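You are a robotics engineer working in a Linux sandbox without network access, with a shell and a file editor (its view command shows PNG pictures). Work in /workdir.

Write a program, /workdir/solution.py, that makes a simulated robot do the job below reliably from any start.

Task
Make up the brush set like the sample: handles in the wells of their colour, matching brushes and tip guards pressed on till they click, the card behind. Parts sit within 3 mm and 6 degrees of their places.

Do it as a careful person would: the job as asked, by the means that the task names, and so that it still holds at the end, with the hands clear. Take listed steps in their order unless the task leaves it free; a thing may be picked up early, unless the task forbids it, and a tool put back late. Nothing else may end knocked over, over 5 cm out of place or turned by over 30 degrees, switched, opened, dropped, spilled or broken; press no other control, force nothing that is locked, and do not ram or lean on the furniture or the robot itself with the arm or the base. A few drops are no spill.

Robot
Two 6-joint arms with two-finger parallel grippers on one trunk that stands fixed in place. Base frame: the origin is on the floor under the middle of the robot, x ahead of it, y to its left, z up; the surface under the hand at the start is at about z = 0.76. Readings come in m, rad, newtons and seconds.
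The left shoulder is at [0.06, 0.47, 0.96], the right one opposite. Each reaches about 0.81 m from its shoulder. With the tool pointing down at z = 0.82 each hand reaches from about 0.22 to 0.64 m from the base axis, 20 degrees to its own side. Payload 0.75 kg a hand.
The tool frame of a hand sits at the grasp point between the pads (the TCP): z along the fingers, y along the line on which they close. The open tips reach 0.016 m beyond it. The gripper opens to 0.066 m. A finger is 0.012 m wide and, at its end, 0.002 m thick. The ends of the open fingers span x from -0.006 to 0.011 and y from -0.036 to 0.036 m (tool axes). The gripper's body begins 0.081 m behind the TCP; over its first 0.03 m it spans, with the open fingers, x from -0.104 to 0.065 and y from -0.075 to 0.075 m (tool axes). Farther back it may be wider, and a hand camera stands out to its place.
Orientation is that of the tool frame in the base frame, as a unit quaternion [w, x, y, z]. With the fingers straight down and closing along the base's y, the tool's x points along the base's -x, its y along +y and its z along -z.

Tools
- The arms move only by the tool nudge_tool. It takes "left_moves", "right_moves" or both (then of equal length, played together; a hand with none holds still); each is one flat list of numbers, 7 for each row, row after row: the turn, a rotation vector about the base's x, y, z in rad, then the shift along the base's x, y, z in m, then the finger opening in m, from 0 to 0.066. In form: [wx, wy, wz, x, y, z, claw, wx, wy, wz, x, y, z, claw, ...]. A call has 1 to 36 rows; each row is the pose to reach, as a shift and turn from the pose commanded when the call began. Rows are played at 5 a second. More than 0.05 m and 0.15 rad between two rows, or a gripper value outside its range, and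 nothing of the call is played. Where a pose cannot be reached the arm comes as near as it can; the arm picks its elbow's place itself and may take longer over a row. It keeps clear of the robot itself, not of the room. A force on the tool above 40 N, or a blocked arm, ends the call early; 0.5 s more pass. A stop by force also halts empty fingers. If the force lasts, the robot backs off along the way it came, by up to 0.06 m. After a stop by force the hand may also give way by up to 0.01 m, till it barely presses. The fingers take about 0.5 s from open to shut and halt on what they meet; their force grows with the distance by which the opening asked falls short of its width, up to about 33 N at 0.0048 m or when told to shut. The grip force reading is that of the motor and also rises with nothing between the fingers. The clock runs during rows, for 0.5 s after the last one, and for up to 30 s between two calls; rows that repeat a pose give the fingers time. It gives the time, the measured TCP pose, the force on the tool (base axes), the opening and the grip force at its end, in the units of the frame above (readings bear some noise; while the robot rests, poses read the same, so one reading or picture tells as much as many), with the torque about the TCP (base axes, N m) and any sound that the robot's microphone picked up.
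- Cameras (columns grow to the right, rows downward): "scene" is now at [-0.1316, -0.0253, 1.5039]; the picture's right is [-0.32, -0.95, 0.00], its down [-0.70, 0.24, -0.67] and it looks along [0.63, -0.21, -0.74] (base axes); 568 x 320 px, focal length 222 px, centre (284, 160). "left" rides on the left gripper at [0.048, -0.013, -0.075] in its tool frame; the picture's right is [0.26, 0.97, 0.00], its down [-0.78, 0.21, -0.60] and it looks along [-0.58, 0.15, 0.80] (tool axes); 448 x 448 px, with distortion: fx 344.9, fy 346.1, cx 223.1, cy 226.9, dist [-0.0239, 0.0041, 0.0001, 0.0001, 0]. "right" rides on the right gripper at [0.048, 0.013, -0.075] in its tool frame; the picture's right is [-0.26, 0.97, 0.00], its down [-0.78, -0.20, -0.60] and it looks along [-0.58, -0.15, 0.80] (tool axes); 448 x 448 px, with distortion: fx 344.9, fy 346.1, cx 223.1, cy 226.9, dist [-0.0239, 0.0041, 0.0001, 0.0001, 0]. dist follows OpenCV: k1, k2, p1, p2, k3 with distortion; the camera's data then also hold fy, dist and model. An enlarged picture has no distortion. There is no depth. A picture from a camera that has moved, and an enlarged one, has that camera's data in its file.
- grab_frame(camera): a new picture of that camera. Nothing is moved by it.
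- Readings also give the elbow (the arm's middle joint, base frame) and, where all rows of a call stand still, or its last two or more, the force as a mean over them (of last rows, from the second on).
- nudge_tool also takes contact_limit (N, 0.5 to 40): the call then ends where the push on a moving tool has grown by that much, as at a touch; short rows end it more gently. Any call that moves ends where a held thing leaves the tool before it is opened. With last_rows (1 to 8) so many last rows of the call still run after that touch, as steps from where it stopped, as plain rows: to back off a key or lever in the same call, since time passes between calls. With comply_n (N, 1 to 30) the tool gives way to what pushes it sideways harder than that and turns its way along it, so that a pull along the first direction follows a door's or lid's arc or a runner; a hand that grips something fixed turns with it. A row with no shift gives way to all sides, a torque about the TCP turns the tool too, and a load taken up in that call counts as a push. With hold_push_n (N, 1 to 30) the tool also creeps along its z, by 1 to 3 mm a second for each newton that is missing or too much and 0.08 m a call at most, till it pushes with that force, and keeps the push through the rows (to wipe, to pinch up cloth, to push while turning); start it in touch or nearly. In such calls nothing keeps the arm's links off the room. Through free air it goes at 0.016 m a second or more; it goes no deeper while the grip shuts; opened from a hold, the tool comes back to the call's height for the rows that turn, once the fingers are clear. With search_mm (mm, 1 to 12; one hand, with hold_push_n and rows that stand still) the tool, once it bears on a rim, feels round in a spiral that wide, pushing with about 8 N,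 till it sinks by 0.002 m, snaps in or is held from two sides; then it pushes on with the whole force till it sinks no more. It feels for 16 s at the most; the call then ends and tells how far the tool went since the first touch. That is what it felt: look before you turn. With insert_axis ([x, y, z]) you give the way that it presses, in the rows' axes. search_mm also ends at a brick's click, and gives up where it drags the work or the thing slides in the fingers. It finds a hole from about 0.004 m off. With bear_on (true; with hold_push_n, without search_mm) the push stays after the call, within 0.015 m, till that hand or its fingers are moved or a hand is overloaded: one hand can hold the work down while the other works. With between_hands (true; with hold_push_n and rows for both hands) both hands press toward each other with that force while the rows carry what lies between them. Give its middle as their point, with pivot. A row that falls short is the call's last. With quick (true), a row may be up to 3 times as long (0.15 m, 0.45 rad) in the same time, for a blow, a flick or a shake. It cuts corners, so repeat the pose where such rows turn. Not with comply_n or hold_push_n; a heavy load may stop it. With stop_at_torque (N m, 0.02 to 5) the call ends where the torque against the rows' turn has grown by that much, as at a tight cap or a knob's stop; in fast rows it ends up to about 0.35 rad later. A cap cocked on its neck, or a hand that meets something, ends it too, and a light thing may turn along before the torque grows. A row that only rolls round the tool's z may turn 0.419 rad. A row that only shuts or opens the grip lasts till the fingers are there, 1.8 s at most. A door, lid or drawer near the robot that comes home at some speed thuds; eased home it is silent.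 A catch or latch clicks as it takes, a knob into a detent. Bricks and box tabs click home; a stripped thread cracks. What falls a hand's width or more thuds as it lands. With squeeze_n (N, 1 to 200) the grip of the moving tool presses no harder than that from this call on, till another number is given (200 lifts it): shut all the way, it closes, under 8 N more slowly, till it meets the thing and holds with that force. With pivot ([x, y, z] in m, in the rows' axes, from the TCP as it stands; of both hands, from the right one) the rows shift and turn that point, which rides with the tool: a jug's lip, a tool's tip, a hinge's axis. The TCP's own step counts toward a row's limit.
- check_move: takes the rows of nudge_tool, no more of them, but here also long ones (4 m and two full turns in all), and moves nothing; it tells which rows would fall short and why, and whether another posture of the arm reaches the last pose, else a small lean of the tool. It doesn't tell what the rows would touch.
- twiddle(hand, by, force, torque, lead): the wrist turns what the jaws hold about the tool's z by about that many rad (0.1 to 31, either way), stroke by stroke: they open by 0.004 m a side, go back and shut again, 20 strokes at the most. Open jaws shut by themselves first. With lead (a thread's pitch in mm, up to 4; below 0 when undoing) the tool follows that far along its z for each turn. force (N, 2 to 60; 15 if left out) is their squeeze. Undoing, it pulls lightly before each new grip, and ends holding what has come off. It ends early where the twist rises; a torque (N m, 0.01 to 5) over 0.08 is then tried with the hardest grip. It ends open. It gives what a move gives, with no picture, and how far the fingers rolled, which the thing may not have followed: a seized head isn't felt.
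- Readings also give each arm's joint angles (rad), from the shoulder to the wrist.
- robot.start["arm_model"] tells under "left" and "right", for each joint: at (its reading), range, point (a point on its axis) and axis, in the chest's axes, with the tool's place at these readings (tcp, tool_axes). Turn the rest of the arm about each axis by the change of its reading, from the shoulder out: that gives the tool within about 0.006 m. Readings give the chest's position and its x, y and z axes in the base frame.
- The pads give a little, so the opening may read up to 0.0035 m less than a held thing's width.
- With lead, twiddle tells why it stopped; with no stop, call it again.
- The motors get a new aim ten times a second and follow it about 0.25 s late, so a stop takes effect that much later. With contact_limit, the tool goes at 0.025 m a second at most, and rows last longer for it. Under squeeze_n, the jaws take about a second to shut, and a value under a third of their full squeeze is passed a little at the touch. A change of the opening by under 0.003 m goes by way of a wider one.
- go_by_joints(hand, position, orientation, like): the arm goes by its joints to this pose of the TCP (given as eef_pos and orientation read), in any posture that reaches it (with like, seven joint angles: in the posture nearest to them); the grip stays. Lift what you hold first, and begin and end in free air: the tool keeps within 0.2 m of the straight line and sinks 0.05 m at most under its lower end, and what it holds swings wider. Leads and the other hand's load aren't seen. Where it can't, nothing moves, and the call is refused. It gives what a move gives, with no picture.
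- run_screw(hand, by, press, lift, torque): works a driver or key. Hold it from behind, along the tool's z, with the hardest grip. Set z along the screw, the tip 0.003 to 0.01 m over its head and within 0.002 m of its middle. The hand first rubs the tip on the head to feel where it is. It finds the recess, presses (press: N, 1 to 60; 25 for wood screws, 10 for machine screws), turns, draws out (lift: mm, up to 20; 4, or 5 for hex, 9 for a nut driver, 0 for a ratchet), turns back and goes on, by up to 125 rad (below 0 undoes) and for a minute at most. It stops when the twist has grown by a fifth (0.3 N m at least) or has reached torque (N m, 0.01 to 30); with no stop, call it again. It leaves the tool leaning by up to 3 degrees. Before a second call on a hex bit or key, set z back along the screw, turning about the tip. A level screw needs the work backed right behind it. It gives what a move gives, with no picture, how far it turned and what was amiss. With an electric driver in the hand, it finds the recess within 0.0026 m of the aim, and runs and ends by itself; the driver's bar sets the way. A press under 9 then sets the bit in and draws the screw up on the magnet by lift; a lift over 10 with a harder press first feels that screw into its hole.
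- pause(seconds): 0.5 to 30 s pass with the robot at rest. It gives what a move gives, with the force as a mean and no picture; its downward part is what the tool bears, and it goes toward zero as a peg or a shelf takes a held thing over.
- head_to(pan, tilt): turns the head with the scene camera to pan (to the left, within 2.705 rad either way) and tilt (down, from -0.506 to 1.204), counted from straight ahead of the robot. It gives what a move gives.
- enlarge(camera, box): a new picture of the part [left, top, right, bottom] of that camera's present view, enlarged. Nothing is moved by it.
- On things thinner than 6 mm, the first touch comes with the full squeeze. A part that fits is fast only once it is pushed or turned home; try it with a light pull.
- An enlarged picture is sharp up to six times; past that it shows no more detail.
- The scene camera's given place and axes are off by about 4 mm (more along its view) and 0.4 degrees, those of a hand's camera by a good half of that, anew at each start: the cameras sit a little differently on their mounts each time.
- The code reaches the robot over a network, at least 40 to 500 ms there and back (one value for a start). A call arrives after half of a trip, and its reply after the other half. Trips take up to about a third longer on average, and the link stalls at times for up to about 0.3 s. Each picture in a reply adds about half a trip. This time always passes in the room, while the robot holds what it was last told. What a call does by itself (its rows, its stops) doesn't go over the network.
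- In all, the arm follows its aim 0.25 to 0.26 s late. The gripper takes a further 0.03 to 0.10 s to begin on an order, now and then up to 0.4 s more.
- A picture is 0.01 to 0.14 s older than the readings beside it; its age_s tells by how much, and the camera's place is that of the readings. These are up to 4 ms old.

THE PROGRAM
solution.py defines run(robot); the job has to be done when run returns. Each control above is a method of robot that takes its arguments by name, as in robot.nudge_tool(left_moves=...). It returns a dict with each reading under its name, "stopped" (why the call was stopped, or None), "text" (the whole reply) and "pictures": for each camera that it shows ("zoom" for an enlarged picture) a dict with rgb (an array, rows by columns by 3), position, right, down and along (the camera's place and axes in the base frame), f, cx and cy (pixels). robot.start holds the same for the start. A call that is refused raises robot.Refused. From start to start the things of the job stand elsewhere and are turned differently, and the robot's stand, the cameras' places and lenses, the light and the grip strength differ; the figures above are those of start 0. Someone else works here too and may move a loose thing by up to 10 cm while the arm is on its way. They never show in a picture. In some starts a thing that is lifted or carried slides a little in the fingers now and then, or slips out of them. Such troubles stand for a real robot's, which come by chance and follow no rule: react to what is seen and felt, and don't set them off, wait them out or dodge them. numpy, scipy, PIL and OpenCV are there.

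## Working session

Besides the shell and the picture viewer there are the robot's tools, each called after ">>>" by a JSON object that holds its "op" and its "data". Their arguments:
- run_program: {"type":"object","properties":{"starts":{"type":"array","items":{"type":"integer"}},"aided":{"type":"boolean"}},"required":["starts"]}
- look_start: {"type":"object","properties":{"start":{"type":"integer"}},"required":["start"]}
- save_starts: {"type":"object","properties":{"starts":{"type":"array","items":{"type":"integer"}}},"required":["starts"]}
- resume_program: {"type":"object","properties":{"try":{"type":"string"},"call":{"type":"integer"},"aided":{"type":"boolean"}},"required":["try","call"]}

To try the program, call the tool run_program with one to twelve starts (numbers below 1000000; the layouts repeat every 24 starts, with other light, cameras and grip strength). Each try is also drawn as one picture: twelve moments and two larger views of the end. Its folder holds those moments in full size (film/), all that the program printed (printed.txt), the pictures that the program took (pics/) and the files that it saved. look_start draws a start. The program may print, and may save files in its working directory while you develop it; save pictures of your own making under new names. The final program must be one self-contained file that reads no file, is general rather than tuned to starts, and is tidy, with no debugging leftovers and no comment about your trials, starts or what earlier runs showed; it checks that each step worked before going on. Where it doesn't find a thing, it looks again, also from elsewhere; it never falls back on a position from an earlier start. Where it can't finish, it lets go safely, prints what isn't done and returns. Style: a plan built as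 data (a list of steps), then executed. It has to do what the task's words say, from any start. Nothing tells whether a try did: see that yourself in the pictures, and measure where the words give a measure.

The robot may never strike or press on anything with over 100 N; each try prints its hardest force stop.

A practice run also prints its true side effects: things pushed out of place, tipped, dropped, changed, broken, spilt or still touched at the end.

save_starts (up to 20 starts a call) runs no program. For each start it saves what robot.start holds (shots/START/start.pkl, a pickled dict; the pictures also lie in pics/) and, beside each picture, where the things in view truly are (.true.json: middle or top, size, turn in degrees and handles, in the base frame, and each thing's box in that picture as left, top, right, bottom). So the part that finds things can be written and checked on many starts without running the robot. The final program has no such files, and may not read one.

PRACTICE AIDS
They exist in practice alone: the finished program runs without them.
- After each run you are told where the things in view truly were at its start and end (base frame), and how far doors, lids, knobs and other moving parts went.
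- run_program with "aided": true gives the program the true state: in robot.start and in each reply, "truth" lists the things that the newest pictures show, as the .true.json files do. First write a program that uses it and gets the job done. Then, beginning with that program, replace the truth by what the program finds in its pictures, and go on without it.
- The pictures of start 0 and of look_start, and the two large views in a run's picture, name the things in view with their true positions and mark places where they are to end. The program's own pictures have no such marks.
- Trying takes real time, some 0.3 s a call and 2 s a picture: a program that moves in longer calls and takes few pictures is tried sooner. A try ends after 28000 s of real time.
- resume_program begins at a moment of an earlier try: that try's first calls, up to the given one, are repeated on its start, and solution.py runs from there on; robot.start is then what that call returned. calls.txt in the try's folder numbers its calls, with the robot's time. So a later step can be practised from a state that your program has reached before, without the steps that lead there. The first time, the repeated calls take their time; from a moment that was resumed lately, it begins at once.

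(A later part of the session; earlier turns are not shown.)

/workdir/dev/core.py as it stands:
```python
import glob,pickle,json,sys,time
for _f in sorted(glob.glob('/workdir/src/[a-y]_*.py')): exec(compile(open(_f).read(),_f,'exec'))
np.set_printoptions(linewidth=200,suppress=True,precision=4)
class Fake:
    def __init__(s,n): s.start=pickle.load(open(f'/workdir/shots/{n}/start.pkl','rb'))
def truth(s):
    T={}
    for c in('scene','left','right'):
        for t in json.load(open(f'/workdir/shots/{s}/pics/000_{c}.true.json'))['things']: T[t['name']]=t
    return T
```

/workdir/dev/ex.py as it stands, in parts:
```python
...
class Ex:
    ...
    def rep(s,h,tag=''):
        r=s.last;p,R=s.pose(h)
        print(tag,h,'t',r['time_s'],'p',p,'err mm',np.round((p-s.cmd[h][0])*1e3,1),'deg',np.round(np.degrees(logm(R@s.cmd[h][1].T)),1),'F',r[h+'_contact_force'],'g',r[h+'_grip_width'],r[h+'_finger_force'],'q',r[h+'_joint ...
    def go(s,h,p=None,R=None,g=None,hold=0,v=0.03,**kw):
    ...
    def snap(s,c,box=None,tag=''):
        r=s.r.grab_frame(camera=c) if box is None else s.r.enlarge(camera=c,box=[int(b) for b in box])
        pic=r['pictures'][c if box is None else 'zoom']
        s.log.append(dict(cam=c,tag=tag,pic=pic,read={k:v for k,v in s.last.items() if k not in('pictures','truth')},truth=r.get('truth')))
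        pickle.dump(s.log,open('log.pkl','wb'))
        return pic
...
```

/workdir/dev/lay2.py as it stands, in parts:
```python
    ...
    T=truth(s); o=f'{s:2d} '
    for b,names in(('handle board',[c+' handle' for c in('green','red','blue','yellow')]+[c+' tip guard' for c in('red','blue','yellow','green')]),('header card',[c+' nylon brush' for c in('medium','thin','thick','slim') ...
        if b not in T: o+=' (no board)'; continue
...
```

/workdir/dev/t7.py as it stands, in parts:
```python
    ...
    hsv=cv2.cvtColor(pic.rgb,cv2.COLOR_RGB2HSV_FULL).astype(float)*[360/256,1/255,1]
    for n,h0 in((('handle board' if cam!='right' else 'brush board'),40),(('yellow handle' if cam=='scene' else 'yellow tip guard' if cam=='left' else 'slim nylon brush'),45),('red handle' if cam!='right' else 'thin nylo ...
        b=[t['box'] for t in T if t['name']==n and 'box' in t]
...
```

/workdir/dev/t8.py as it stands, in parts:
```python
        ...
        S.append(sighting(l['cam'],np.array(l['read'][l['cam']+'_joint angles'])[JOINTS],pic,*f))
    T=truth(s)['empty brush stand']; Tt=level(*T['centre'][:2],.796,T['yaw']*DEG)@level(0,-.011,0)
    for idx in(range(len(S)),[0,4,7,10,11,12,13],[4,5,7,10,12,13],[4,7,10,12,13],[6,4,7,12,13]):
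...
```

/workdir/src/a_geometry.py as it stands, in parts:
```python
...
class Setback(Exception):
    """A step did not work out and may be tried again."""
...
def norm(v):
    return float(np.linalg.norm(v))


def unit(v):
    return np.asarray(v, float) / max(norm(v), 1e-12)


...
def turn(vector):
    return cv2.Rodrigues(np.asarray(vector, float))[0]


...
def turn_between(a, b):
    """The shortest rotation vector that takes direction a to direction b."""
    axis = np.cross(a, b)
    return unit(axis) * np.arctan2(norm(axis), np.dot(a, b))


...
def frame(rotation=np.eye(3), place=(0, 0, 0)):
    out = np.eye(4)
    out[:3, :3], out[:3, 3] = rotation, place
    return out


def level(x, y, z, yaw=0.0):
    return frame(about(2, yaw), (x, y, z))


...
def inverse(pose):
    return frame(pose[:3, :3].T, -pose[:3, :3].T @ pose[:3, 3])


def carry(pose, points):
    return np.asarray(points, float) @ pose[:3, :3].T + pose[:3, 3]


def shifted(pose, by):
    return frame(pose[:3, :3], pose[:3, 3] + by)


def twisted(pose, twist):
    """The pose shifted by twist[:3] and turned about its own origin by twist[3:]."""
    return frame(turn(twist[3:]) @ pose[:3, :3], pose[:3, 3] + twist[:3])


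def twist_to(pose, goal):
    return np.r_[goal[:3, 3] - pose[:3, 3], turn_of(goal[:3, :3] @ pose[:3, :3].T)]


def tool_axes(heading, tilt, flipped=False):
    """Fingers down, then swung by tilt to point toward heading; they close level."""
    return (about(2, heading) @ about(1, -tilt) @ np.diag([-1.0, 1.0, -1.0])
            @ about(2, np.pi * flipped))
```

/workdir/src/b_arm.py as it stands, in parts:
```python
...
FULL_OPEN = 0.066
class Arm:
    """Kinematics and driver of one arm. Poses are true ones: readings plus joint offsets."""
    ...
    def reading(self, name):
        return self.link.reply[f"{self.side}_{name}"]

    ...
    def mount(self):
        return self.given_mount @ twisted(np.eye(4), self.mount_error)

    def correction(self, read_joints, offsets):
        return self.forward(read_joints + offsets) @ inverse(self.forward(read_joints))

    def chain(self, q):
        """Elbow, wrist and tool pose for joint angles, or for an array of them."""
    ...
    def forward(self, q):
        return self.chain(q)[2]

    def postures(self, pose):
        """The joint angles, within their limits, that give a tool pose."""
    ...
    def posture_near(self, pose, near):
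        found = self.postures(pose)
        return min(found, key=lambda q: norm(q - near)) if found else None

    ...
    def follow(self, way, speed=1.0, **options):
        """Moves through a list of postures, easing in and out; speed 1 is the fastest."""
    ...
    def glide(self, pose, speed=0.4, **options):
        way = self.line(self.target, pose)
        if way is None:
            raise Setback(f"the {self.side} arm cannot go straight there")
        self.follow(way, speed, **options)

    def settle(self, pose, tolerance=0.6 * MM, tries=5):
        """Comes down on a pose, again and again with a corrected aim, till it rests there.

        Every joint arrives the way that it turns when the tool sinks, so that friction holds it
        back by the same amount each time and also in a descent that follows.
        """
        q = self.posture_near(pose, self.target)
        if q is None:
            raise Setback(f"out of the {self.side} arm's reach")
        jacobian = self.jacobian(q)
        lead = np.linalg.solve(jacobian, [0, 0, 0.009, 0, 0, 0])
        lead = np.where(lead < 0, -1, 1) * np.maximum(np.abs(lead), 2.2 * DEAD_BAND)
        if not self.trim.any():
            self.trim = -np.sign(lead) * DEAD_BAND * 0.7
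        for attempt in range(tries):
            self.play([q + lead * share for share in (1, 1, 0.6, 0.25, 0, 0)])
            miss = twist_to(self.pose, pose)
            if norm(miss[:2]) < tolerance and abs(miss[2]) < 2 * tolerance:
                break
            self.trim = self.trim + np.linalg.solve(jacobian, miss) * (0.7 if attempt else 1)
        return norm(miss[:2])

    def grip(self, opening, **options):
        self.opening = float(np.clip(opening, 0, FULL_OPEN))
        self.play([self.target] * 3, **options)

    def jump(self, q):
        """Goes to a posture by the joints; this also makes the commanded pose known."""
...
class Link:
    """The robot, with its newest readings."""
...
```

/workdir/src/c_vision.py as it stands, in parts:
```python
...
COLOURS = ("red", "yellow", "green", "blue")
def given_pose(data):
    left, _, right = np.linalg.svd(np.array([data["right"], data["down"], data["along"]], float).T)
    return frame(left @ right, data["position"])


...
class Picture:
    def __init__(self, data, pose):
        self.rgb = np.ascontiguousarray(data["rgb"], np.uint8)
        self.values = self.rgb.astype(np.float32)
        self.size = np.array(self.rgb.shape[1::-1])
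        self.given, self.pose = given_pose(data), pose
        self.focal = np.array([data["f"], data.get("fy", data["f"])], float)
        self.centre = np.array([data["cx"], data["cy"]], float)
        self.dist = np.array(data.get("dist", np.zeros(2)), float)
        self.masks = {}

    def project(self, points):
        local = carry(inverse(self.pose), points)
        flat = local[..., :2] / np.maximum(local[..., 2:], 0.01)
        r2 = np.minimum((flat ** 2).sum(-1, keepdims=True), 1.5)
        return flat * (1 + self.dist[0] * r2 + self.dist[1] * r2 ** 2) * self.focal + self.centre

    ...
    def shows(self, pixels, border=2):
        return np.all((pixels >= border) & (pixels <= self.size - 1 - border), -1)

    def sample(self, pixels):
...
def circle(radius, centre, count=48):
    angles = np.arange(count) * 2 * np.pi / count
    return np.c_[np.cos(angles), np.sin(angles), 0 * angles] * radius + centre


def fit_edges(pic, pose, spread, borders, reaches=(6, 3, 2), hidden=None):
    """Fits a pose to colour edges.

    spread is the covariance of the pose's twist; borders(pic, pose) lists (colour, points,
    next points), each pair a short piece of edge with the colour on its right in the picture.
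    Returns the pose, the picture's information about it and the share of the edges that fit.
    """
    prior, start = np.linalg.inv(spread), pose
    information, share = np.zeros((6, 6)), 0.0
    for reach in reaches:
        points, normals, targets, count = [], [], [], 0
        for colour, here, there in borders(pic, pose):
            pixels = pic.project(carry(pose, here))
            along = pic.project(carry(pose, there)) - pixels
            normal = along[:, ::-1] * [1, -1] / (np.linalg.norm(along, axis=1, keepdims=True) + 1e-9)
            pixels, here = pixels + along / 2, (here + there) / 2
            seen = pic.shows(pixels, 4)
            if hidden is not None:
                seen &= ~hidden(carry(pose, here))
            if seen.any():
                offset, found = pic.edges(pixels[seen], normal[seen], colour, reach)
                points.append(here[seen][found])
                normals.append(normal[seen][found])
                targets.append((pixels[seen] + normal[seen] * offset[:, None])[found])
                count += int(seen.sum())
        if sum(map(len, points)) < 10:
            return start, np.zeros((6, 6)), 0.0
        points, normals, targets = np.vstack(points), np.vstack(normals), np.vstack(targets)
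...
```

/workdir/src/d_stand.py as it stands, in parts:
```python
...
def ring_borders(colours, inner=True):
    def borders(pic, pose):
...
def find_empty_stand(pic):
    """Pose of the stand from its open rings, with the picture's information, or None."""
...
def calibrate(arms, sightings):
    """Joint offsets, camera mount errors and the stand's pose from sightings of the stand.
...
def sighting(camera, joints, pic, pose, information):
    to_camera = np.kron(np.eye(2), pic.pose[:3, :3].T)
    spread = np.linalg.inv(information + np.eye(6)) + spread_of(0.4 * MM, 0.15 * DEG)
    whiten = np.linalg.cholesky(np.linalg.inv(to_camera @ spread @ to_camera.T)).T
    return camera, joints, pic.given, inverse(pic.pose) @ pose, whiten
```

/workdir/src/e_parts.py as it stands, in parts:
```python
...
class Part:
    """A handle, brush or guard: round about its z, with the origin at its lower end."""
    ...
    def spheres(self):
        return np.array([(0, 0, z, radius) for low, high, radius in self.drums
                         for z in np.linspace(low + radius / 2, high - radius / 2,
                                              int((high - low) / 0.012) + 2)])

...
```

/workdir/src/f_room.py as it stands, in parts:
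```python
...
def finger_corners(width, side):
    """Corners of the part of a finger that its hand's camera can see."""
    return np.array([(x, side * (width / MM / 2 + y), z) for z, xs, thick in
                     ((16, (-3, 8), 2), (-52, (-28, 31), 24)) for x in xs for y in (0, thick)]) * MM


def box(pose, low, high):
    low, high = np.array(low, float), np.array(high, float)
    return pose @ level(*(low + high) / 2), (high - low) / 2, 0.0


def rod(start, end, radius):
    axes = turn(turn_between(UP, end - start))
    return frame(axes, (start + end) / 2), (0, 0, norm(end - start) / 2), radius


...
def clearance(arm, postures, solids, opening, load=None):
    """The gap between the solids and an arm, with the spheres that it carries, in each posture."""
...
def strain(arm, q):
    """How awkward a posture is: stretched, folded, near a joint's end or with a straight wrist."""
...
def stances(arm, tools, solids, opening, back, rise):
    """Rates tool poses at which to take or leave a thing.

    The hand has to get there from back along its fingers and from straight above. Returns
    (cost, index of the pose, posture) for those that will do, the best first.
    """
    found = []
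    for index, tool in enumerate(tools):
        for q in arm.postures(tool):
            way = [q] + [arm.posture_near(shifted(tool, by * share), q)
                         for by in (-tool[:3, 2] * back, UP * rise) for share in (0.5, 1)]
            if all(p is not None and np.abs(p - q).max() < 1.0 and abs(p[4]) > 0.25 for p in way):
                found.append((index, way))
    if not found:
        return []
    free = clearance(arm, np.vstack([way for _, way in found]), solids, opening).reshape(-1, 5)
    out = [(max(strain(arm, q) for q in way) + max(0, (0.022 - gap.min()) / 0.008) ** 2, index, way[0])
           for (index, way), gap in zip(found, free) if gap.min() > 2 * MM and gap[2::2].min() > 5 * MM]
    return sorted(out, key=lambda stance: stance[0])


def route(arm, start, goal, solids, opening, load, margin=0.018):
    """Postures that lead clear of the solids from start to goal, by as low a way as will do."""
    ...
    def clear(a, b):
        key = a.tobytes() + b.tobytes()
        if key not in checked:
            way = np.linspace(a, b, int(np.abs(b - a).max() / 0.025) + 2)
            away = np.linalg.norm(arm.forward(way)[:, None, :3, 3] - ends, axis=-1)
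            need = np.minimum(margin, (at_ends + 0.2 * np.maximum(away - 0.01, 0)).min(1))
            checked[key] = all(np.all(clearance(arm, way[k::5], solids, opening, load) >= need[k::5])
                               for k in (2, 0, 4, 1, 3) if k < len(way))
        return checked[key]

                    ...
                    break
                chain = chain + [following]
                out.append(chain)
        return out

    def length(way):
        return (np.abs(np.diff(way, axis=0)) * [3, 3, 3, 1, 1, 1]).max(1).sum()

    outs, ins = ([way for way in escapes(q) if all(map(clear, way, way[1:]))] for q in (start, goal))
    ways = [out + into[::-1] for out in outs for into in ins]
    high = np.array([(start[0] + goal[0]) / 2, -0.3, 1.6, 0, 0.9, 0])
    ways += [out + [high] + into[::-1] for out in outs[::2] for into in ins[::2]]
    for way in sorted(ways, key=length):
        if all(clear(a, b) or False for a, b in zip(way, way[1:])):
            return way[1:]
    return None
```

```bash
cd /workdir && python3 - <<'EOF'
s=open('src/f_room.py').read()
s=s.replace("key = a.tobytes() + b.tobytes()","key = frozenset((a.tobytes(), b.tobytes()))").replace("all(clear(a, b) or False for a, b in zip(way, way[1:]))","all(map(clear, way, way[1:]))")
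open('src/f_room.py','w').write(s)
s=open('src/b_arm.py').read()
s=s.replace('''    def settle(self, pose, tolerance=0.6 * MM, tries=5):
        """Comes down on a pose, again and again with a corrected aim, till it rests there.

        Every joint arrives the way that it turns when the tool sinks, so that friction holds it
        back by the same amount each time and also in a descent that follows.
        """''','''    def settle(self, pose, back=UP, tolerance=0.6 * MM, tries=5):
        """Comes to a pose from one side, with a better aim each time, till it rests there.

        Every joint arrives the way that it turns when the tool goes on from there, so that
        friction holds it back by the same amount each time and in the move that follows.
        """''')
s=s.replace("lead = np.linalg.solve(jacobian, [0, 0, 0.009, 0, 0, 0])","lead = np.linalg.solve(jacobian, np.r_[back * 0.009, 0, 0, 0])")
s=s.replace('''            if norm(miss[:2]) < tolerance and abs(miss[2]) < 2 * tolerance:
                break
''','''            if norm(miss[:3] - 0.5 * back * (miss[:3] @ back)) < tolerance:
                break
''').replace("        return norm(miss[:2])\n","")
open('src/b_arm.py','w').write(s)
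EOF
cat > src/g_cell.py <<'EOF'
# ---------------------------------------------------------------- seeing and moving

PARK = np.array([-0.55, -0.55, 1.85, 0.0, 1.55, 0.0])
SIGHT_LINE = unit([-0.37, 0.0, 0.93])      # in the tool frame, a way that the camera sees freely


def upright_spread(across, height, lean):
    return np.diag(np.array([across, across, height, lean, lean, lean]) ** 2)


def axis_onto(tool, held, goal):
    """The tool pose that puts a held round thing on a goal pose, turning it no more than needed."""
    axes = turn(turn_between((tool @ held)[:3, 2], goal[:3, 2])) @ tool[:3, :3]
    return frame(axes, goal[:3, 3] - axes @ held[:3, 3])


class Cell:
    """What is known of the work place, and the means to look and to move in it."""

    def __init__(self, robot):
        self.link = Link(robot)
        self.arms = {side: Arm(self.link, side) for side in ("right", "left")}
        self.parts = {(kind, colour): Part(kind, colour) for kind in OUTLINES for colour in COLOURS}
        self.stand = None
        self.fixtures = []
        self.scene_error = np.zeros(6)
        self.scene_pose = None

    def note(self, *what):
        pass

    def drawn(self, pic, pose, borders, label):
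        pass

    # -- pictures

    def eye(self, camera):
        """A camera's present view without its pixels, to tell where things would show."""
        pose = self.scene_pose if camera == "scene" else self.arms[camera].pose @ self.arms[camera].mount
        return Picture(self.link.robot.start["pictures"][camera], pose)

    def picture(self, camera, around=None, most=4.0):
        """A new picture, enlarged around the given points if there are any."""
        if around is None:
            data = self.link.call("grab_frame", camera=camera)["pictures"][camera]
        else:
            eye = self.eye(camera)
            pixels = np.clip(eye.project(around), 0, eye.size)
            size = eye.size * np.clip((np.ptp(pixels, axis=0) / eye.size).max(), 1 / most, 1)
            corner = np.clip((pixels.min(0) + pixels.max(0) - size) / 2, 0, eye.size - size)
            area = [int(v) for v in np.r_[corner, corner + size]]
            data = self.link.call("enlarge", camera=camera, box=area)["pictures"]["zoom"]
        if camera == "scene":
            self.scene_pose = given_pose(data) @ twisted(np.eye(4), self.scene_error)
            return Picture(data, self.scene_pose)
        arm = self.arms[camera]
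        pic = Picture(data, arm.correction(arm.read_joints, arm.offsets) @ given_pose(data)
                      @ twisted(np.eye(4), arm.mount_error))
        for side in (-1, 1):
            corners = pic.project(carry(arm.pose, finger_corners(arm.width, side)))
            cv2.fillConvexPoly(pic.covered, cv2.convexHull(corners.astype(np.int32)), 1)
        return pic

    def fit(self, pic, pose, spread, borders, label, reach=0.006):
        """Fits a thing to a picture; returns its pose, its spread and the share of edges that fit."""
        pixels = pic.focal[0] / norm(pose[:3, 3] - pic.pose[:3, 3]) * reach
        reaches = [r for r in (40, 20, 10, 5) if r < 1.4 * pixels] + [3, 2]
        pose, information, share = fit_edges(pic, pose, spread, borders, reaches)
        self.drawn(pic, pose, borders, f"{label} {share:.2f}")
        return pose, np.linalg.inv(np.linalg.inv(spread) + information), share

    # -- moving

    def solids(self, arm, without=()):
        """What an arm has to keep clear of."""
        other = next(a for a in self.arms.values() if a is not arm)
        elbow, wrist, tool = other.chain(other.joints)
        out = [box(np.eye(4), (-1, -2, 0), (2, 2, BOARD)),
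               box(np.eye(4), (-0.4, -0.58, 0), (0.2, 0.58, 0.83)),
               (level(*arm.shoulder), (0, 0, 0.04), 0.07),
               rod(elbow, wrist, 0.06), rod(wrist, tool[:3, 3], 0.1)] + self.fixtures
        if self.stand is not None:
            out.append(box(self.stand, (-0.1, -0.022, -0.036), (0.1, 0.044, 0)))
        held = [a.held[0] for a in self.arms.values() if a.held]
        for part in self.parts.values():
            if part.pose is not None and part not in held and part not in without:
                out += part.solids(part.pose)
        return out

    def travel(self, arm, goal, opening=None, margin=0.018):
        """Takes an arm to a posture by a way that is clear."""
        if not arm.synced:
            arm.jump(arm.joints)
        arm.trim, load = np.zeros(6), None
        opening = arm.opening if opening is None else opening
        if arm.held:
            load = arm.held[0].spheres()
            load[:, :3] = carry(arm.held[1], load[:, :3])
        way = route(arm, arm.target, goal, self.solids(arm), max(opening, arm.width), load, margin)
        if way is None:
            raise Setback(f"no clear way for the {arm.side} arm")
        arm.opening = opening
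        arm.follow(way, 0.7 if arm.held else 1.0)

    def park(self, arm):
        if norm(arm.target - PARK) > 0.2:
            self.travel(arm, PARK)

    def viewpoints(self, arm, target, distance, headings, tilts):
        """Postures, the best first, in which the hand's camera sees a point from that far."""
        outward = np.arctan2(*(target - arm.shoulder)[1::-1])
        tools = []
        for heading in headings:
            for tilt in tilts:
                axes = tool_axes(outward + heading * DEG, tilt * DEG)
                tools.append(frame(axes, target - axes @ (SIGHT_LINE * distance + arm.mount[:3, 3])))
        return [q for _, _, q in stances(arm, tools, self.solids(arm), FULL_OPEN, 0.02, 0.02)]

    # -- calibration

    def calibrate_arms(self):
        """Looks at the stand from several sides, to learn where hands and cameras truly are."""
        corners = carry(self.stand, circle(0.11, (0, 0, 0), 8))
        pic = self.picture("scene", corners, 6)
        found = find_empty_stand(pic)
        sightings = [sighting("scene", None, pic, *found)] if found else []
        views = {"right": [((0, 15), (5, 15), 0.3), ((-45, -35), (25, 15), 0.27),
                           ((50, 35), (25, 15), 0.27), ((10, -10, 25), (45, 35), 0.26)],
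                 "left": [((0, 15), (20, 30), 0.33), ((35, 25, 15), (25, 35), 0.33),
                          ((-30, -20, -10), (30, 40), 0.33)]}
        for side, arm in self.arms.items():
            for headings, tilts, distance in views[side]:
                for q in self.viewpoints(arm, self.stand[:3, 3], distance, headings, tilts)[:1]:
                    self.travel(arm, q, FULL_OPEN, 0.035)
                    pic = self.picture(side)
                    found = find_empty_stand(pic)
                    if found:
                        sightings.append(sighting(side, arm.read_joints, pic, *found))
                        self.scene_error, self.stand, misfit = calibrate(self.arms, sightings)
                        self.drawn(pic, found[0], ring_borders(COLOURS), f"stand {misfit:.1f}")
                    self.note("view", side, found is not None and misfit, arm.offsets / DEG)
            self.park(arm)


EOF
python3 - <<'EOF'
s=open('/workdir/src/c_vision.py').read()
s=s.replace("        self.masks = {}\n","        self.masks = {}\n        self.covered = np.zeros(self.rgb.shape[:2], np.uint8)\n")
s=s.replace('''        return np.all((pixels >= border) & (pixels <= self.size - 1 - border), -1)
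''','''        inside = np.clip(pixels, border, self.size - 1 - border)
        return np.all(inside == pixels, -1) & (self.covered[tuple(inside.astype(int).T[::-1])] == 0)
''')
s=s.replace(", reaches=(6, 3, 2), hidden=None):",", reaches=(6, 3, 2)):").replace('''            if hidden is not None:
                seen &= ~hidden(carry(pose, here))
''','')
open('/workdir/src/c_vision.py','w').write(s)
EOF
cat > dev/devjob.py <<'EOF'
from core import *
import os
NAMES={'thin nylon brush':('brush','red'),'slim nylon brush':('brush','yellow'),'medium nylon brush':('brush','green'),'thick nylon brush':('brush','blue')}
for c in COLOURS: NAMES[c+' handle']=('handle',c); NAMES[c+' tip guard']=('guard',c)
def fmt(x):
    if isinstance(x,np.ndarray): return np.array2string(x,precision=3 if np.abs(x).max()<10 and False else 4 if np.abs(x).max()<1.3 else 1,separator=',').replace(' ','').replace('\n','')
    if isinstance(x,(float,np.floating)): return '%.4g'%x
    return str(x)
class Dev:
    "mixin: logging"
    def devinit(s):
        s.logf=open('log.txt','w'); s.n=0; s.calls=0; os.makedirs('fits',exist_ok=True); os.makedirs('raw',exist_ok=True)
        inner=s.link.call; s.truth={}
        for t in s.link.robot.start.get('truth') or []: s.truth[t['name']]=t
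        def call(name,**a):
            r=inner(name,**a); s.calls+=1
            for t in r.get('truth') or []: s.truth[t['name']]=t
            extra=[l for l in r['text'].split('\n') if not l.startswith(('left_','right_','chest','head pan','time_s','left joints','right joints','truth'))]
            if name not in('enlarge','grab_frame') and (r.get('stopped') or any(extra)): s.note('  >',name,r.get('stopped'),' | '.join(extra)[:300])
            return r
        s.link.call=call
    def note(s,*w): print('%6.1f #%d'%(s.link.reply['time_s'],s.calls),*[fmt(x) for x in w],file=s.logf,flush=True)
    def drawn(s,pic,pose,borders,label):
        s.n+=1; k=2
        im=cv2.resize(pic.rgb,None,fx=k,fy=k,interpolation=cv2.INTER_CUBIC)
        for c in cv2.findContours(pic.covered,cv2.RETR_EXTERNAL,cv2.CHAIN_APPROX_SIMPLE)[0]: cv2.polylines(im,[c*k],True,(255,0,255),1)
        if borders:
          for _,a,b in borders(pic,pose):
            for p in (pic.project(carry(pose,a))+.5)*k-.5: cv2.circle(im,(int(p[0]*16),int(p[1]*16)),16,(255,255,255),-1,cv2.LINE_AA,4)
        cv2.putText(im,f'{s.n} #{s.calls} {label}',(5,22),0,.7,(0,255,255),2)
        cv2.imwrite(f'fits/{s.n:03d}.jpg',im[...,::-1])
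        d=dict(pic.__dict__); d.pop('values'); d['masks']={}; d['rgb']=cv2.imencode('.png',d['rgb'])[1]; d['covered']=cv2.imencode('.png',d['covered'])[1]
        pickle.dump((d,pose,label),open(f'raw/{s.n:03d}.pkl','wb'))
    def from_truth(s):
        for n,t in s.truth.items():
            if n in NAMES:
                p=s.parts[NAMES[n]]; p.pose=level(*t['centre'][:2],t['foot_top_z'][0]); p.spread=upright_spread(4*MM,1*MM,1*DEG)
                if p.kind!='guard': s.fixtures.append((level(*t['centre'][:2],BOARD),(0,0,.012 if p.kind=='handle' else .016),.015 if p.kind=='handle' else .01))
        t=s.truth['empty brush stand']; s.stand=level(*t['centre'][:2],STAND_TOP,t['yaw']*DEG)@level(0,-.011,0)
        t=s.truth['header card']; s.cardpose=level(*t['centre'][:2],BOARD,t['yaw']*DEG)
        s.fixtures+=[box(s.cardpose,(-.085,-.002,0),(.085,.002,.115)),box(np.eye(4),(t['centre'][0]+.09,-1,0),(2,1,1.0))]
def loadraw(f):
    d,pose,label=pickle.load(open(f,'rb')); pic=Picture.__new__(Picture); pic.__dict__.update(d)
    pic.rgb=cv2.imdecode(d['rgb'],-1); pic.covered=cv2.imdecode(d['covered'],-1); pic.values=pic.rgb.astype(np.float32); return pic,pose,label
def offline(n,cls):
    f=Fake(n); f.start['truth']=list(truth(n).values()); j=cls(f); j.truth={t['name']:t for t in f.start['truth']}; return j
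EOF
cat > dev/t11.py <<'EOF'
from devjob import *
class J(Dev,Cell): pass
GRIPS={'handle':(.068,.004),'brush':(.024,.008),'guard':(.011,.010)}
def grasp(kind,tilt,heading):
    h,d=GRIPS[kind]; axes=tool_axes(heading*DEG,tilt*DEG); return frame(axes,(0,0,h)-axes@(PAD_MIDDLE,0,d))
for n in range(24):
    j=offline(n,J); j.from_truth(); R=j.arms['right']; L=j.arms['left']; R.target=L.target=PARK
    if n==0: print(R.forward(PARK)[:3,3],R.chain(PARK)[:2],L.forward(PARK)[:3,3])
    L.__class__=type('A',(Arm,),{'joints':PARK})
    t=time.time(); out=[]
    for c in COLOURS:
        p=j.parts['brush',c]
        if p.pose is None: continue
        row=[]
        for tilt in(45,55,65):
            H=list(range(-180,180,10))
            st=stances(R,[p.pose@grasp('brush',tilt,h) for h in H],j.solids(R,[p]),.032,.055,.035)
            row.append('%4d:%4.1f'%(H[st[0][1]],st[0][0]) if st else '   none  ')
        out.append(' '.join(row))
    print(n,' | '.join(out),'%.1fs'%(time.time()-t))
EOF
cd dev && python3 t11.py
```

```text
[ 0.2653 -0.5958  1.1362] (array([-0.0301, -0.4147,  1.2472]), array([ 0.2164, -0.5658,  1.3274])) [0.2653 0.596  1.1362]
0    0: 4.5    0: 4.5  -10: 5.1 |   20: 4.2   20: 4.0   20: 4.9 |  -10: 4.2    0: 3.9  -10: 5.0 |   20: 4.3   20: 4.3   30: 5.0 1.5s
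1    0: 4.2    none      none   |   40: 4.3   40: 4.1   40: 5.1 |    0: 4.2  -90: 4.2  -90: 5.2 |  -20: 4.2    none      none   1.5s
2    0: 4.4  -10: 4.0  -10: 4.9 |   20: 4.2   20: 4.0   30: 5.0 |  -10: 4.2   10: 3.9    0: 4.9 |  -10: 4.3  -20: 4.0  -20: 5.0 1.5s
3    0: 4.3    0: 3.9    0: 4.9 |   30: 4.2   30: 4.0   40: 5.0 |    0: 4.2   20: 3.9   10: 4.9 |  -10: 4.2  -10: 4.0  -20: 5.0 1.5s
4  -10: 4.2    none      none   |   30: 4.2   40: 4.1   40: 5.1 |    0: 4.2  -30: 4.2  -30: 5.2 |  -20: 4.2    none      none   1.5s
5    0: 4.4    0: 3.9  -10: 4.9 |   30: 4.2   30: 4.0   30: 4.9 |  -10: 4.2   20: 3.9   10: 4.9 |  -10: 4.3  -10: 3.9  -20: 5.0 1.4s
6    none      none      none   |   50: 4.3   60: 4.2   80: 5.3 |  -70: 4.3  -80: 4.2  -80: 5.2 |    none      none     90: 5.3 1.0s
7  -10: 4.2  -20: 4.1  -20: 5.0 |   20: 4.2   30: 4.1   30: 5.0 |  -10: 4.2    0: 4.0  -10: 5.0 |  -20: 4.2  -30: 4.0  -30: 5.0 1.1s
8  -20: 4.2  -20: 4.0  -20: 5.0 |   20: 4.2   30: 4.1   40: 5.1 |  -10: 4.2    0: 4.0  -10: 4.9 |  -30: 4.2  -30: 4.0  -30: 5.0 1.1s
9    none      none      none   |  100: 4.3  100: 4.3  100: 5.3 |  -90: 4.3  -50: 4.3    none   |    none      none      none   0.9s
10    0: 4.4  -10: 4.7    none   |   20: 4.1   20: 4.0   30: 5.0 |    0: 4.2  -20: 4.1  -30: 5.1 |   20: 4.3   20: 5.1   30: 5.2 1.1s
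11  -10: 4.1    none      none   |   30: 4.2   30: 4.1   40: 5.1 |    0: 4.2  -30: 4.2  -30: 5.1 |  -20: 4.2    none      none   1.5s
12  -10: 4.2    none      none   |   30: 4.2   40: 4.1   40: 5.1 |    0: 4.2  -30: 4.2  -30: 5.2 |  -20: 4.2  -30: 4.7    none   1.5s
13    0: 4.4  -10: 4.7    none   |  100: 4.3  110: 4.2  120: 5.2 |    0: 4.2  -20: 4.1  -30: 5.1 |    none      none      none   1.4s
14    none      none      none   |   10: 4.2   20: 4.1   40: 5.2 |  -20: 4.2 -110: 4.3  -50: 5.2 |   10: 5.1    none      none   1.5s
15    none      none      none   |   20: 4.2   20: 4.1   20: 5.0 | -100: 4.4 -100: 4.3  -90: 5.3 |   30: 4.5    none      none   1.4s
16  -10: 4.1  -20: 4.2    none   |   30: 4.2   30: 4.1   40: 5.1 |    0: 4.2    0: 4.0  -20: 5.1 |  -20: 4.2  -30: 4.1  -30: 5.0 1.1s
17  -10: 4.2  -10: 4.0  -20: 5.0 |  -30: 4.2  -40: 4.1  -40: 5.0 |  -10: 4.2    0: 3.9    0: 4.9 |    none      none      none   1.1s
18    0: 5.6    none      none   |   40: 4.3   50: 4.2   60: 5.2 |  -80: 4.3  -90: 4.2  -90: 5.2 |  -20: 4.6    none      none   1.0s
19    none      none      none   |   40: 4.3   50: 4.2  110: 5.3 |  -80: 4.3  -90: 4.3  -90: 5.2 |    none      none      none   1.1s
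20    0: 4.9    none      none   |   20: 4.2   30: 4.1   40: 5.1 |    0: 4.1  -30: 4.2  -40: 5.2 |  -10: 5.2    none      none   1.2s
21  -20: 4.4    none      none   |  100: 4.4  100: 4.3  100: 5.3 |  -10: 4.2  -40: 4.2  -40: 5.2 |  -30: 5.0    none      none   1.0s
22    0: 6.4    none      none   |   40: 4.3   50: 4.2   60: 5.2 |  -80: 4.3  -90: 4.2  -90: 5.2 |  -20: 4.9    none      none   1.0s
23    0: 4.4  -10: 4.0  -10: 4.9 |   20: 4.2   30: 4.0   30: 5.0 |  -10: 4.2   10: 3.9    0: 4.9 |  -10: 4.3  -20: 4.0  -20: 5.0 1.0s
```

```bash
cd /workdir && python3 - <<'EOF'
s=open('src/f_room.py').read()
s=s.replace('''    free = clearance(arm, np.vstack([way for _, way in found]), solids, opening).reshape(-1, 5)
    out = [(max(strain(arm, q) for q in way) + max(0, (0.022 - gap.min()) / 0.008) ** 2, index, way[0])
           for (index, way), gap in zip(found, free) if gap.min() > 2 * MM and gap[2::2].min() > 5 * MM]
''','''    ways = np.vstack([way for _, way in found])
    flat = [pose[2, 3] + half[2] < STAND_TOP + MM and pose[2, 2] > 0.9 for pose, half, _ in solids]
    below, beside = (clearance(arm, ways, [s for s, f in zip(solids, flat) if f == wanted], opening)
                     .reshape(-1, 5).min(1) for wanted in (True, False))
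    out = [(max(strain(arm, q) for q in way) + max(0, (0.022 - gap) / 0.008) ** 2, index, way[0])
           for (index, way), low, gap in zip(found, below, beside) if low > 0 and gap > 3 * MM]
''')
open('src/f_room.py','w').write(s)
EOF
cat > dev/ex2.py <<'EOF'
from devjob import *
GRIPS={'handle':(.068,.004),'brush':(.024,.008),'guard':(.011,.010)}
def grasp(kind,tilt,heading):
    h,d=GRIPS[kind]; axes=tool_axes(heading*DEG,tilt*DEG); return frame(axes,(0,0,h)-axes@(PAD_MIDDLE,0,d))
H=list(range(-180,180,10))
class J(Dev,Cell):
    def st(s,a,tag): s.note(tag,'p',a.pose[:3,3],'err',twist_to(a.forward(a.target),a.pose)/[MM,MM,MM,DEG,DEG,DEG],'w',a.width,a.reading('finger_force'),'F',a.reading('contact_force'),s.link.reply.get(a.side+'_mean force'),a.reading('ft_torque'))
    def best(s,a,part,pose,tilt,without=()):
        return stances(a,[pose@grasp(part.kind,tilt,h) for h in H],s.solids(a,[part,*without]),2*part.radius+.018,.055,.035)[0][2]
    def around(s,part,pose): return np.vstack([carry(pose,circle(r+.008,(0,0,z+dz),8)) for o in part.outlines for z,r in o for dz in(-.008,.008)])
    def sight(s,a,part,above,reach=.008):
        pic=s.picture(a.side,s.around(part,part.pose)); old=part.pose
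        part.pose,part.spread,sh=s.fit(pic,part.pose,part.spread+upright_spread(MM,MM,.3*DEG),part.borders(above),part.name,reach)
        s.note('sight',part.name,part.pose[:3,3],twist_to(old,part.pose)/[MM,MM,MM,DEG,DEG,DEG],sh); return pic
    def inhand(s,a,pic=None):
        part,held=a.held; pose=a.pose@held
        pic=pic or s.picture(a.side,s.around(part,pose))
        A=np.eye(6); lever=pose[:3,3]-a.pose[:3,3]; A[:3,3:]=-np.cross(np.eye(3),lever); Rr=np.kron(np.eye(2),a.pose[:3,:3])
        S=A@Rr@np.diag(np.array([3*MM,MM,3*MM,1.5*DEG,6*DEG,1.5*DEG])**2)@Rr.T@A.T
        pose,_,sh=s.fit(pic,pose,S,part.borders(),'held '+part.name)
        new=inverse(a.pose)@pose; a.held=(part,new); s.note('inhand',twist_to(held,new)/[MM,MM,MM,DEG,DEG,DEG],sh)
    def take(s,a,part,tilt):
        q=s.best(a,part,part.pose,tilt); tool=a.forward(q); g=inverse(part.pose)@tool; z=tool[:3,2]
        above={'handle':.014,'brush':.016,'guard':0}[part.kind]
        s.travel(a,a.posture_near(shifted(tool,-z*.055),q),2*part.radius+.018); s.st(a,'look')
        s.sight(a,part,above); up=lambda:level(*part.pose[:3,3])@g
        a.settle(shifted(up(),-z*.015),-z,MM,3); s.st(a,'near'); s.sight(a,part,above,.004)
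        a.glide(up(),.2); s.st(a,'at'); a.grip(0); s.st(a,'shut'); a.held=(part,inverse(a.pose)@part.pose)
        a.glide(shifted(up(),UP*.04),.3); s.st(a,'up'); s.inhand(a)
    def show(s,a,z,elev):
        o=[x for x in s.arms.values() if x is not a][0]; part,held=a.held
        P=np.array([.40,0,1.06]); d=np.array([0,a.sign*1.,0])
        for name,axis in (('bottom',-d),('side',unit(UP-0.25*d))):
            goal=frame(turn(turn_between(UP,axis)),P-axis*z)
            ax=tool_axes(a.sign*np.pi/2-a.sign*.4,np.arccos(-axis[2]*0+0)*0+(np.pi/2 if name=='bottom' else .3)+np.arccos(-held[2,2]))
            T=axis_onto(frame(ax),held,goal); qs=a.postures(T)
            if not qs: s.note('no show',name); continue
            s.travel(a,min(qs,key=lambda q:strain(a,q)))
            axo=tool_axes(-a.sign*np.pi/2+a.sign*.15,66*DEG); To=frame(axo,P-axo@(SIGHT_LINE*.15+o.mount[:3,3]))
            o.jump(min(o.postures(To),key=lambda q:strain(o,q)))
            pose=a.pose@held; pic=s.picture(o.side,carry(pose,(0,0,z))+np.r_[np.eye(3),-np.eye(3)]*(.02 if name=='bottom' or part.kind=='guard' else .045),6)
            s.drawn(pic,pose,None,name); cv2.imwrite(f'{part.kind}_{name}.png',pic.rgb[...,::-1])
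            o.glide(shifted(To,d*.1+UP*.03),1); o.jump(PARK)
    def press(s,a,T,steps):
        for d in steps: a.glide(shifted(T,-UP*d*MM),.1); s.st(a,f'press {d}')
    def release(s,a):
        part,held=a.held; part.pose=a.pose@held; a.target=a.joints; a.trim*=0; a.grip(2*part.radius+.014); a.held=None
        a.glide(shifted(a.pose,-a.pose[:3,2]*.055),.4); s.st(a,'released')
EOF
cat > solution.py <<'EOF'
import sys; sys.path.insert(0,'/workdir/dev')
from ex2 import *
def run(robot):
    j=J(robot); j.devinit(); j.from_truth(); R,L=j.arms['right'],j.arms['left']
    R.jump(PARK); L.jump(PARK); j.link.call('head_to',pan=-0.2,tilt=0.95)
    j.drawn(j.picture('scene'),None,None,'scene'); j.calibrate_arms()
    t=j.truth['empty brush stand']; j.note('stand',j.stand[:3,3],twist_to(level(*t['centre'][:2],STAND_TOP,t['yaw']*DEG)@level(0,-.011,0),j.stand)/[MM,MM,MM,DEG,DEG,DEG],j.scene_error*1e3,R.mount_error*1e3,L.mount_error*1e3)
    h=j.parts['handle','green']; j.take(R,h,25); j.show(R,0.02,0)
    seat=j.stand@level(*WELLS['green']); q=j.best(R,h,seat@level(0,0,-.03),25); T=R.forward(q)
    j.travel(R,R.posture_near(axis_onto(T,R.held[1],shifted(seat,UP*.025)),q))
    for gap in(.025,.004):
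        if gap<.02: R.settle(axis_onto(T,R.held[1],shifted(seat,UP*gap)))
        pic=j.picture('right'); old=j.stand
        j.stand,_,sh=j.fit(pic,j.stand,upright_spread(3*MM,MM,.5*DEG),ring_borders(COLOURS),'stand',.004); j.inhand(R,pic)
        seat=j.stand@level(*WELLS['green']); j.note('stand moved',twist_to(old,j.stand)/[MM,MM,MM,DEG,DEG,DEG],'off',twist_to(seat,R.pose@R.held[1])/[MM,MM,MM,DEG,DEG,DEG])
    R.settle(axis_onto(T,R.held[1],shifted(seat,UP*.004))); j.st(R,'over')
    j.press(R,axis_onto(T,R.held[1],seat),[5,15,25,30,33,36,40,45,50,40,33]); j.release(R)
    h.spread=upright_spread(2*MM,3*MM,2*DEG); j.sight(R,h,.035)
    pickle.dump(dict(stand=j.stand,parts={k:(p.pose,p.spread) for k,p in j.parts.items()},arms={k:(a.offsets,a.mount_error) for k,a in j.arms.items()},scene=(j.scene_error,j.scene_pose)),open('state.pkl','wb'))
    b=j.parts['brush','green']; j.take(R,b,55); j.show(R,0.02,0)
    seat=h.pose@level(0,0,.08); q=j.best(R,b,seat@level(0,0,-.015),55,[h]); T=R.forward(q)
    j.travel(R,R.posture_near(axis_onto(T,R.held[1],shifted(seat,UP*.02)),q))
    for gap in(.02,.004):
        if gap<.02: R.settle(axis_onto(T,R.held[1],shifted(seat,UP*gap)))
        j.sight(R,h,.035,.004); j.inhand(R); seat=h.pose@level(0,0,.08)
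        j.note('off',twist_to(seat,R.pose@R.held[1])/[MM,MM,MM,DEG,DEG,DEG])
    R.settle(axis_onto(T,R.held[1],shifted(seat,UP*.004))); j.st(R,'over')
    j.press(R,axis_onto(T,R.held[1],seat),[3,8,12,15,18,22,26,30,35,20,15]); j.drawn(j.picture('right'),None,None,'in'); j.release(R); j.drawn(j.picture('right'),None,None,'out')
    j.park(R)
    g=j.parts['guard','green']; j.take(L,g,35); j.show(L,0.008,0)
    print('ok')
EOF
```

```text
(no output)
```

>>> {"op": "run_program", "data": {"starts": [0], "aided": true}}

```text
start 0: the program ran to its end; ended at 254 s after 138 calls; force stops 0; side effects: bs guard green is still touched; picture: runs/009_start0/film.png
truly, at the start (base frame, m): empty brush stand middle [0.407, -0.146, 0.778], turned 155.0 degrees; red handle middle [0.454, 0.103, 0.809], turned -90.0 degrees; yellow handle middle [0.455, 0.211, 0.809], turned -90.0 degrees; green handle middle [0.454, 0.049, 0.809], turned -90.0 degrees; blue handle middle [0.455, 0.157, 0.809], turned -90.0 degrees; header card middle [0.501, -0.406, 0.826], turned -82.0 degrees; thin nylon brush middle [0.389, -0.394, 0.837], turned -82.0 degrees; red tip guard middle [0.365, 0.065, 0.777], turned 93.0 degrees; slim nylon brush middle [0.403, -0.501, 0.837], turned -82.0 degrees; yellow tip guard middle [0.379, 0.172, 0.777], turned -46.0 degrees; medium nylon brush middle [0.381, -0.341, 0.837], turned -82.0 degrees; green tip guard middle [0.36, 0.212, 0.777], turned -90.0 degrees; thick nylon brush middle [0.396, -0.448, 0.837], turned -82.0 degrees; blue tip guard middle [0.359, 0.104, 0.777], turned -90.0 degrees; brush board middle [0.442, -0.414, 0.772], turned -82.0 degrees; handle board middle [0.409, 0.13, 0.77], turned -90.0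 degrees
truly, at the end (base frame, m): empty brush stand middle [0.408, -0.146, 0.778], turned 155.0 degrees; red handle middle [0.454, 0.103, 0.809], turned -90.0 degrees; yellow handle middle [0.455, 0.211, 0.809], turned -90.0 degrees; green handle middle [0.39, -0.127, 0.808], turned -75.0 degrees; blue handle middle [0.454, 0.157, 0.809], turned -90.0 degrees; header card middle [0.518, -0.415, 0.826], turned -84.0 degrees; thin nylon brush middle [0.403, -0.402, 0.837], turned -89.0 degrees; slim nylon brush middle [0.413, -0.509, 0.837], turned -86.0 degrees; medium nylon brush middle [0.398, -0.348, 0.837], turned -97.0 degrees; green tip guard middle [0.396, -0.004, 1.051], turned 151.0 degrees; thick nylon brush middle [0.408, -0.455, 0.837], turned -85.0 degrees; handle board middle [0.409, 0.13, 0.77], turned -90.0 degrees; half-bald tube brush middle [0.61, 0.015, 0.768], turned -90.0 degrees; bench drawer middle [0.408, -0.07, 0.669], slid to 0.0 (shut 0.0, open 0.25); taped feeder weight middle [0.745, 0.215, 1.162], slid to 0.0494 (shut 0.05, open 0.158); black feeder lever middle [0.671, 0.264, 0.831], turned to -0.0 degrees (shut 0.0, open 8.0)
truly, parts that move: bench drawer slides from 0 (shut) to 250 (open) mm: 0 at the start, 0 to 0 on the way, 0 at the end; black feeder lever turns from 0 (shut) to 8 (open) degrees: -0 at the start, -0 to -0 on the way, -0 at the end; taped feeder weight slides from 50 (shut) to 158 (open) mm: 49.4 at the start, 49.4 to 49.4 on the way, 49.4 at the end; blue rod lock knob turns from 0 (shut) to 120 (open) degrees: -0 at the start, -0 to -0 on the way, -0 at the end
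ok
```

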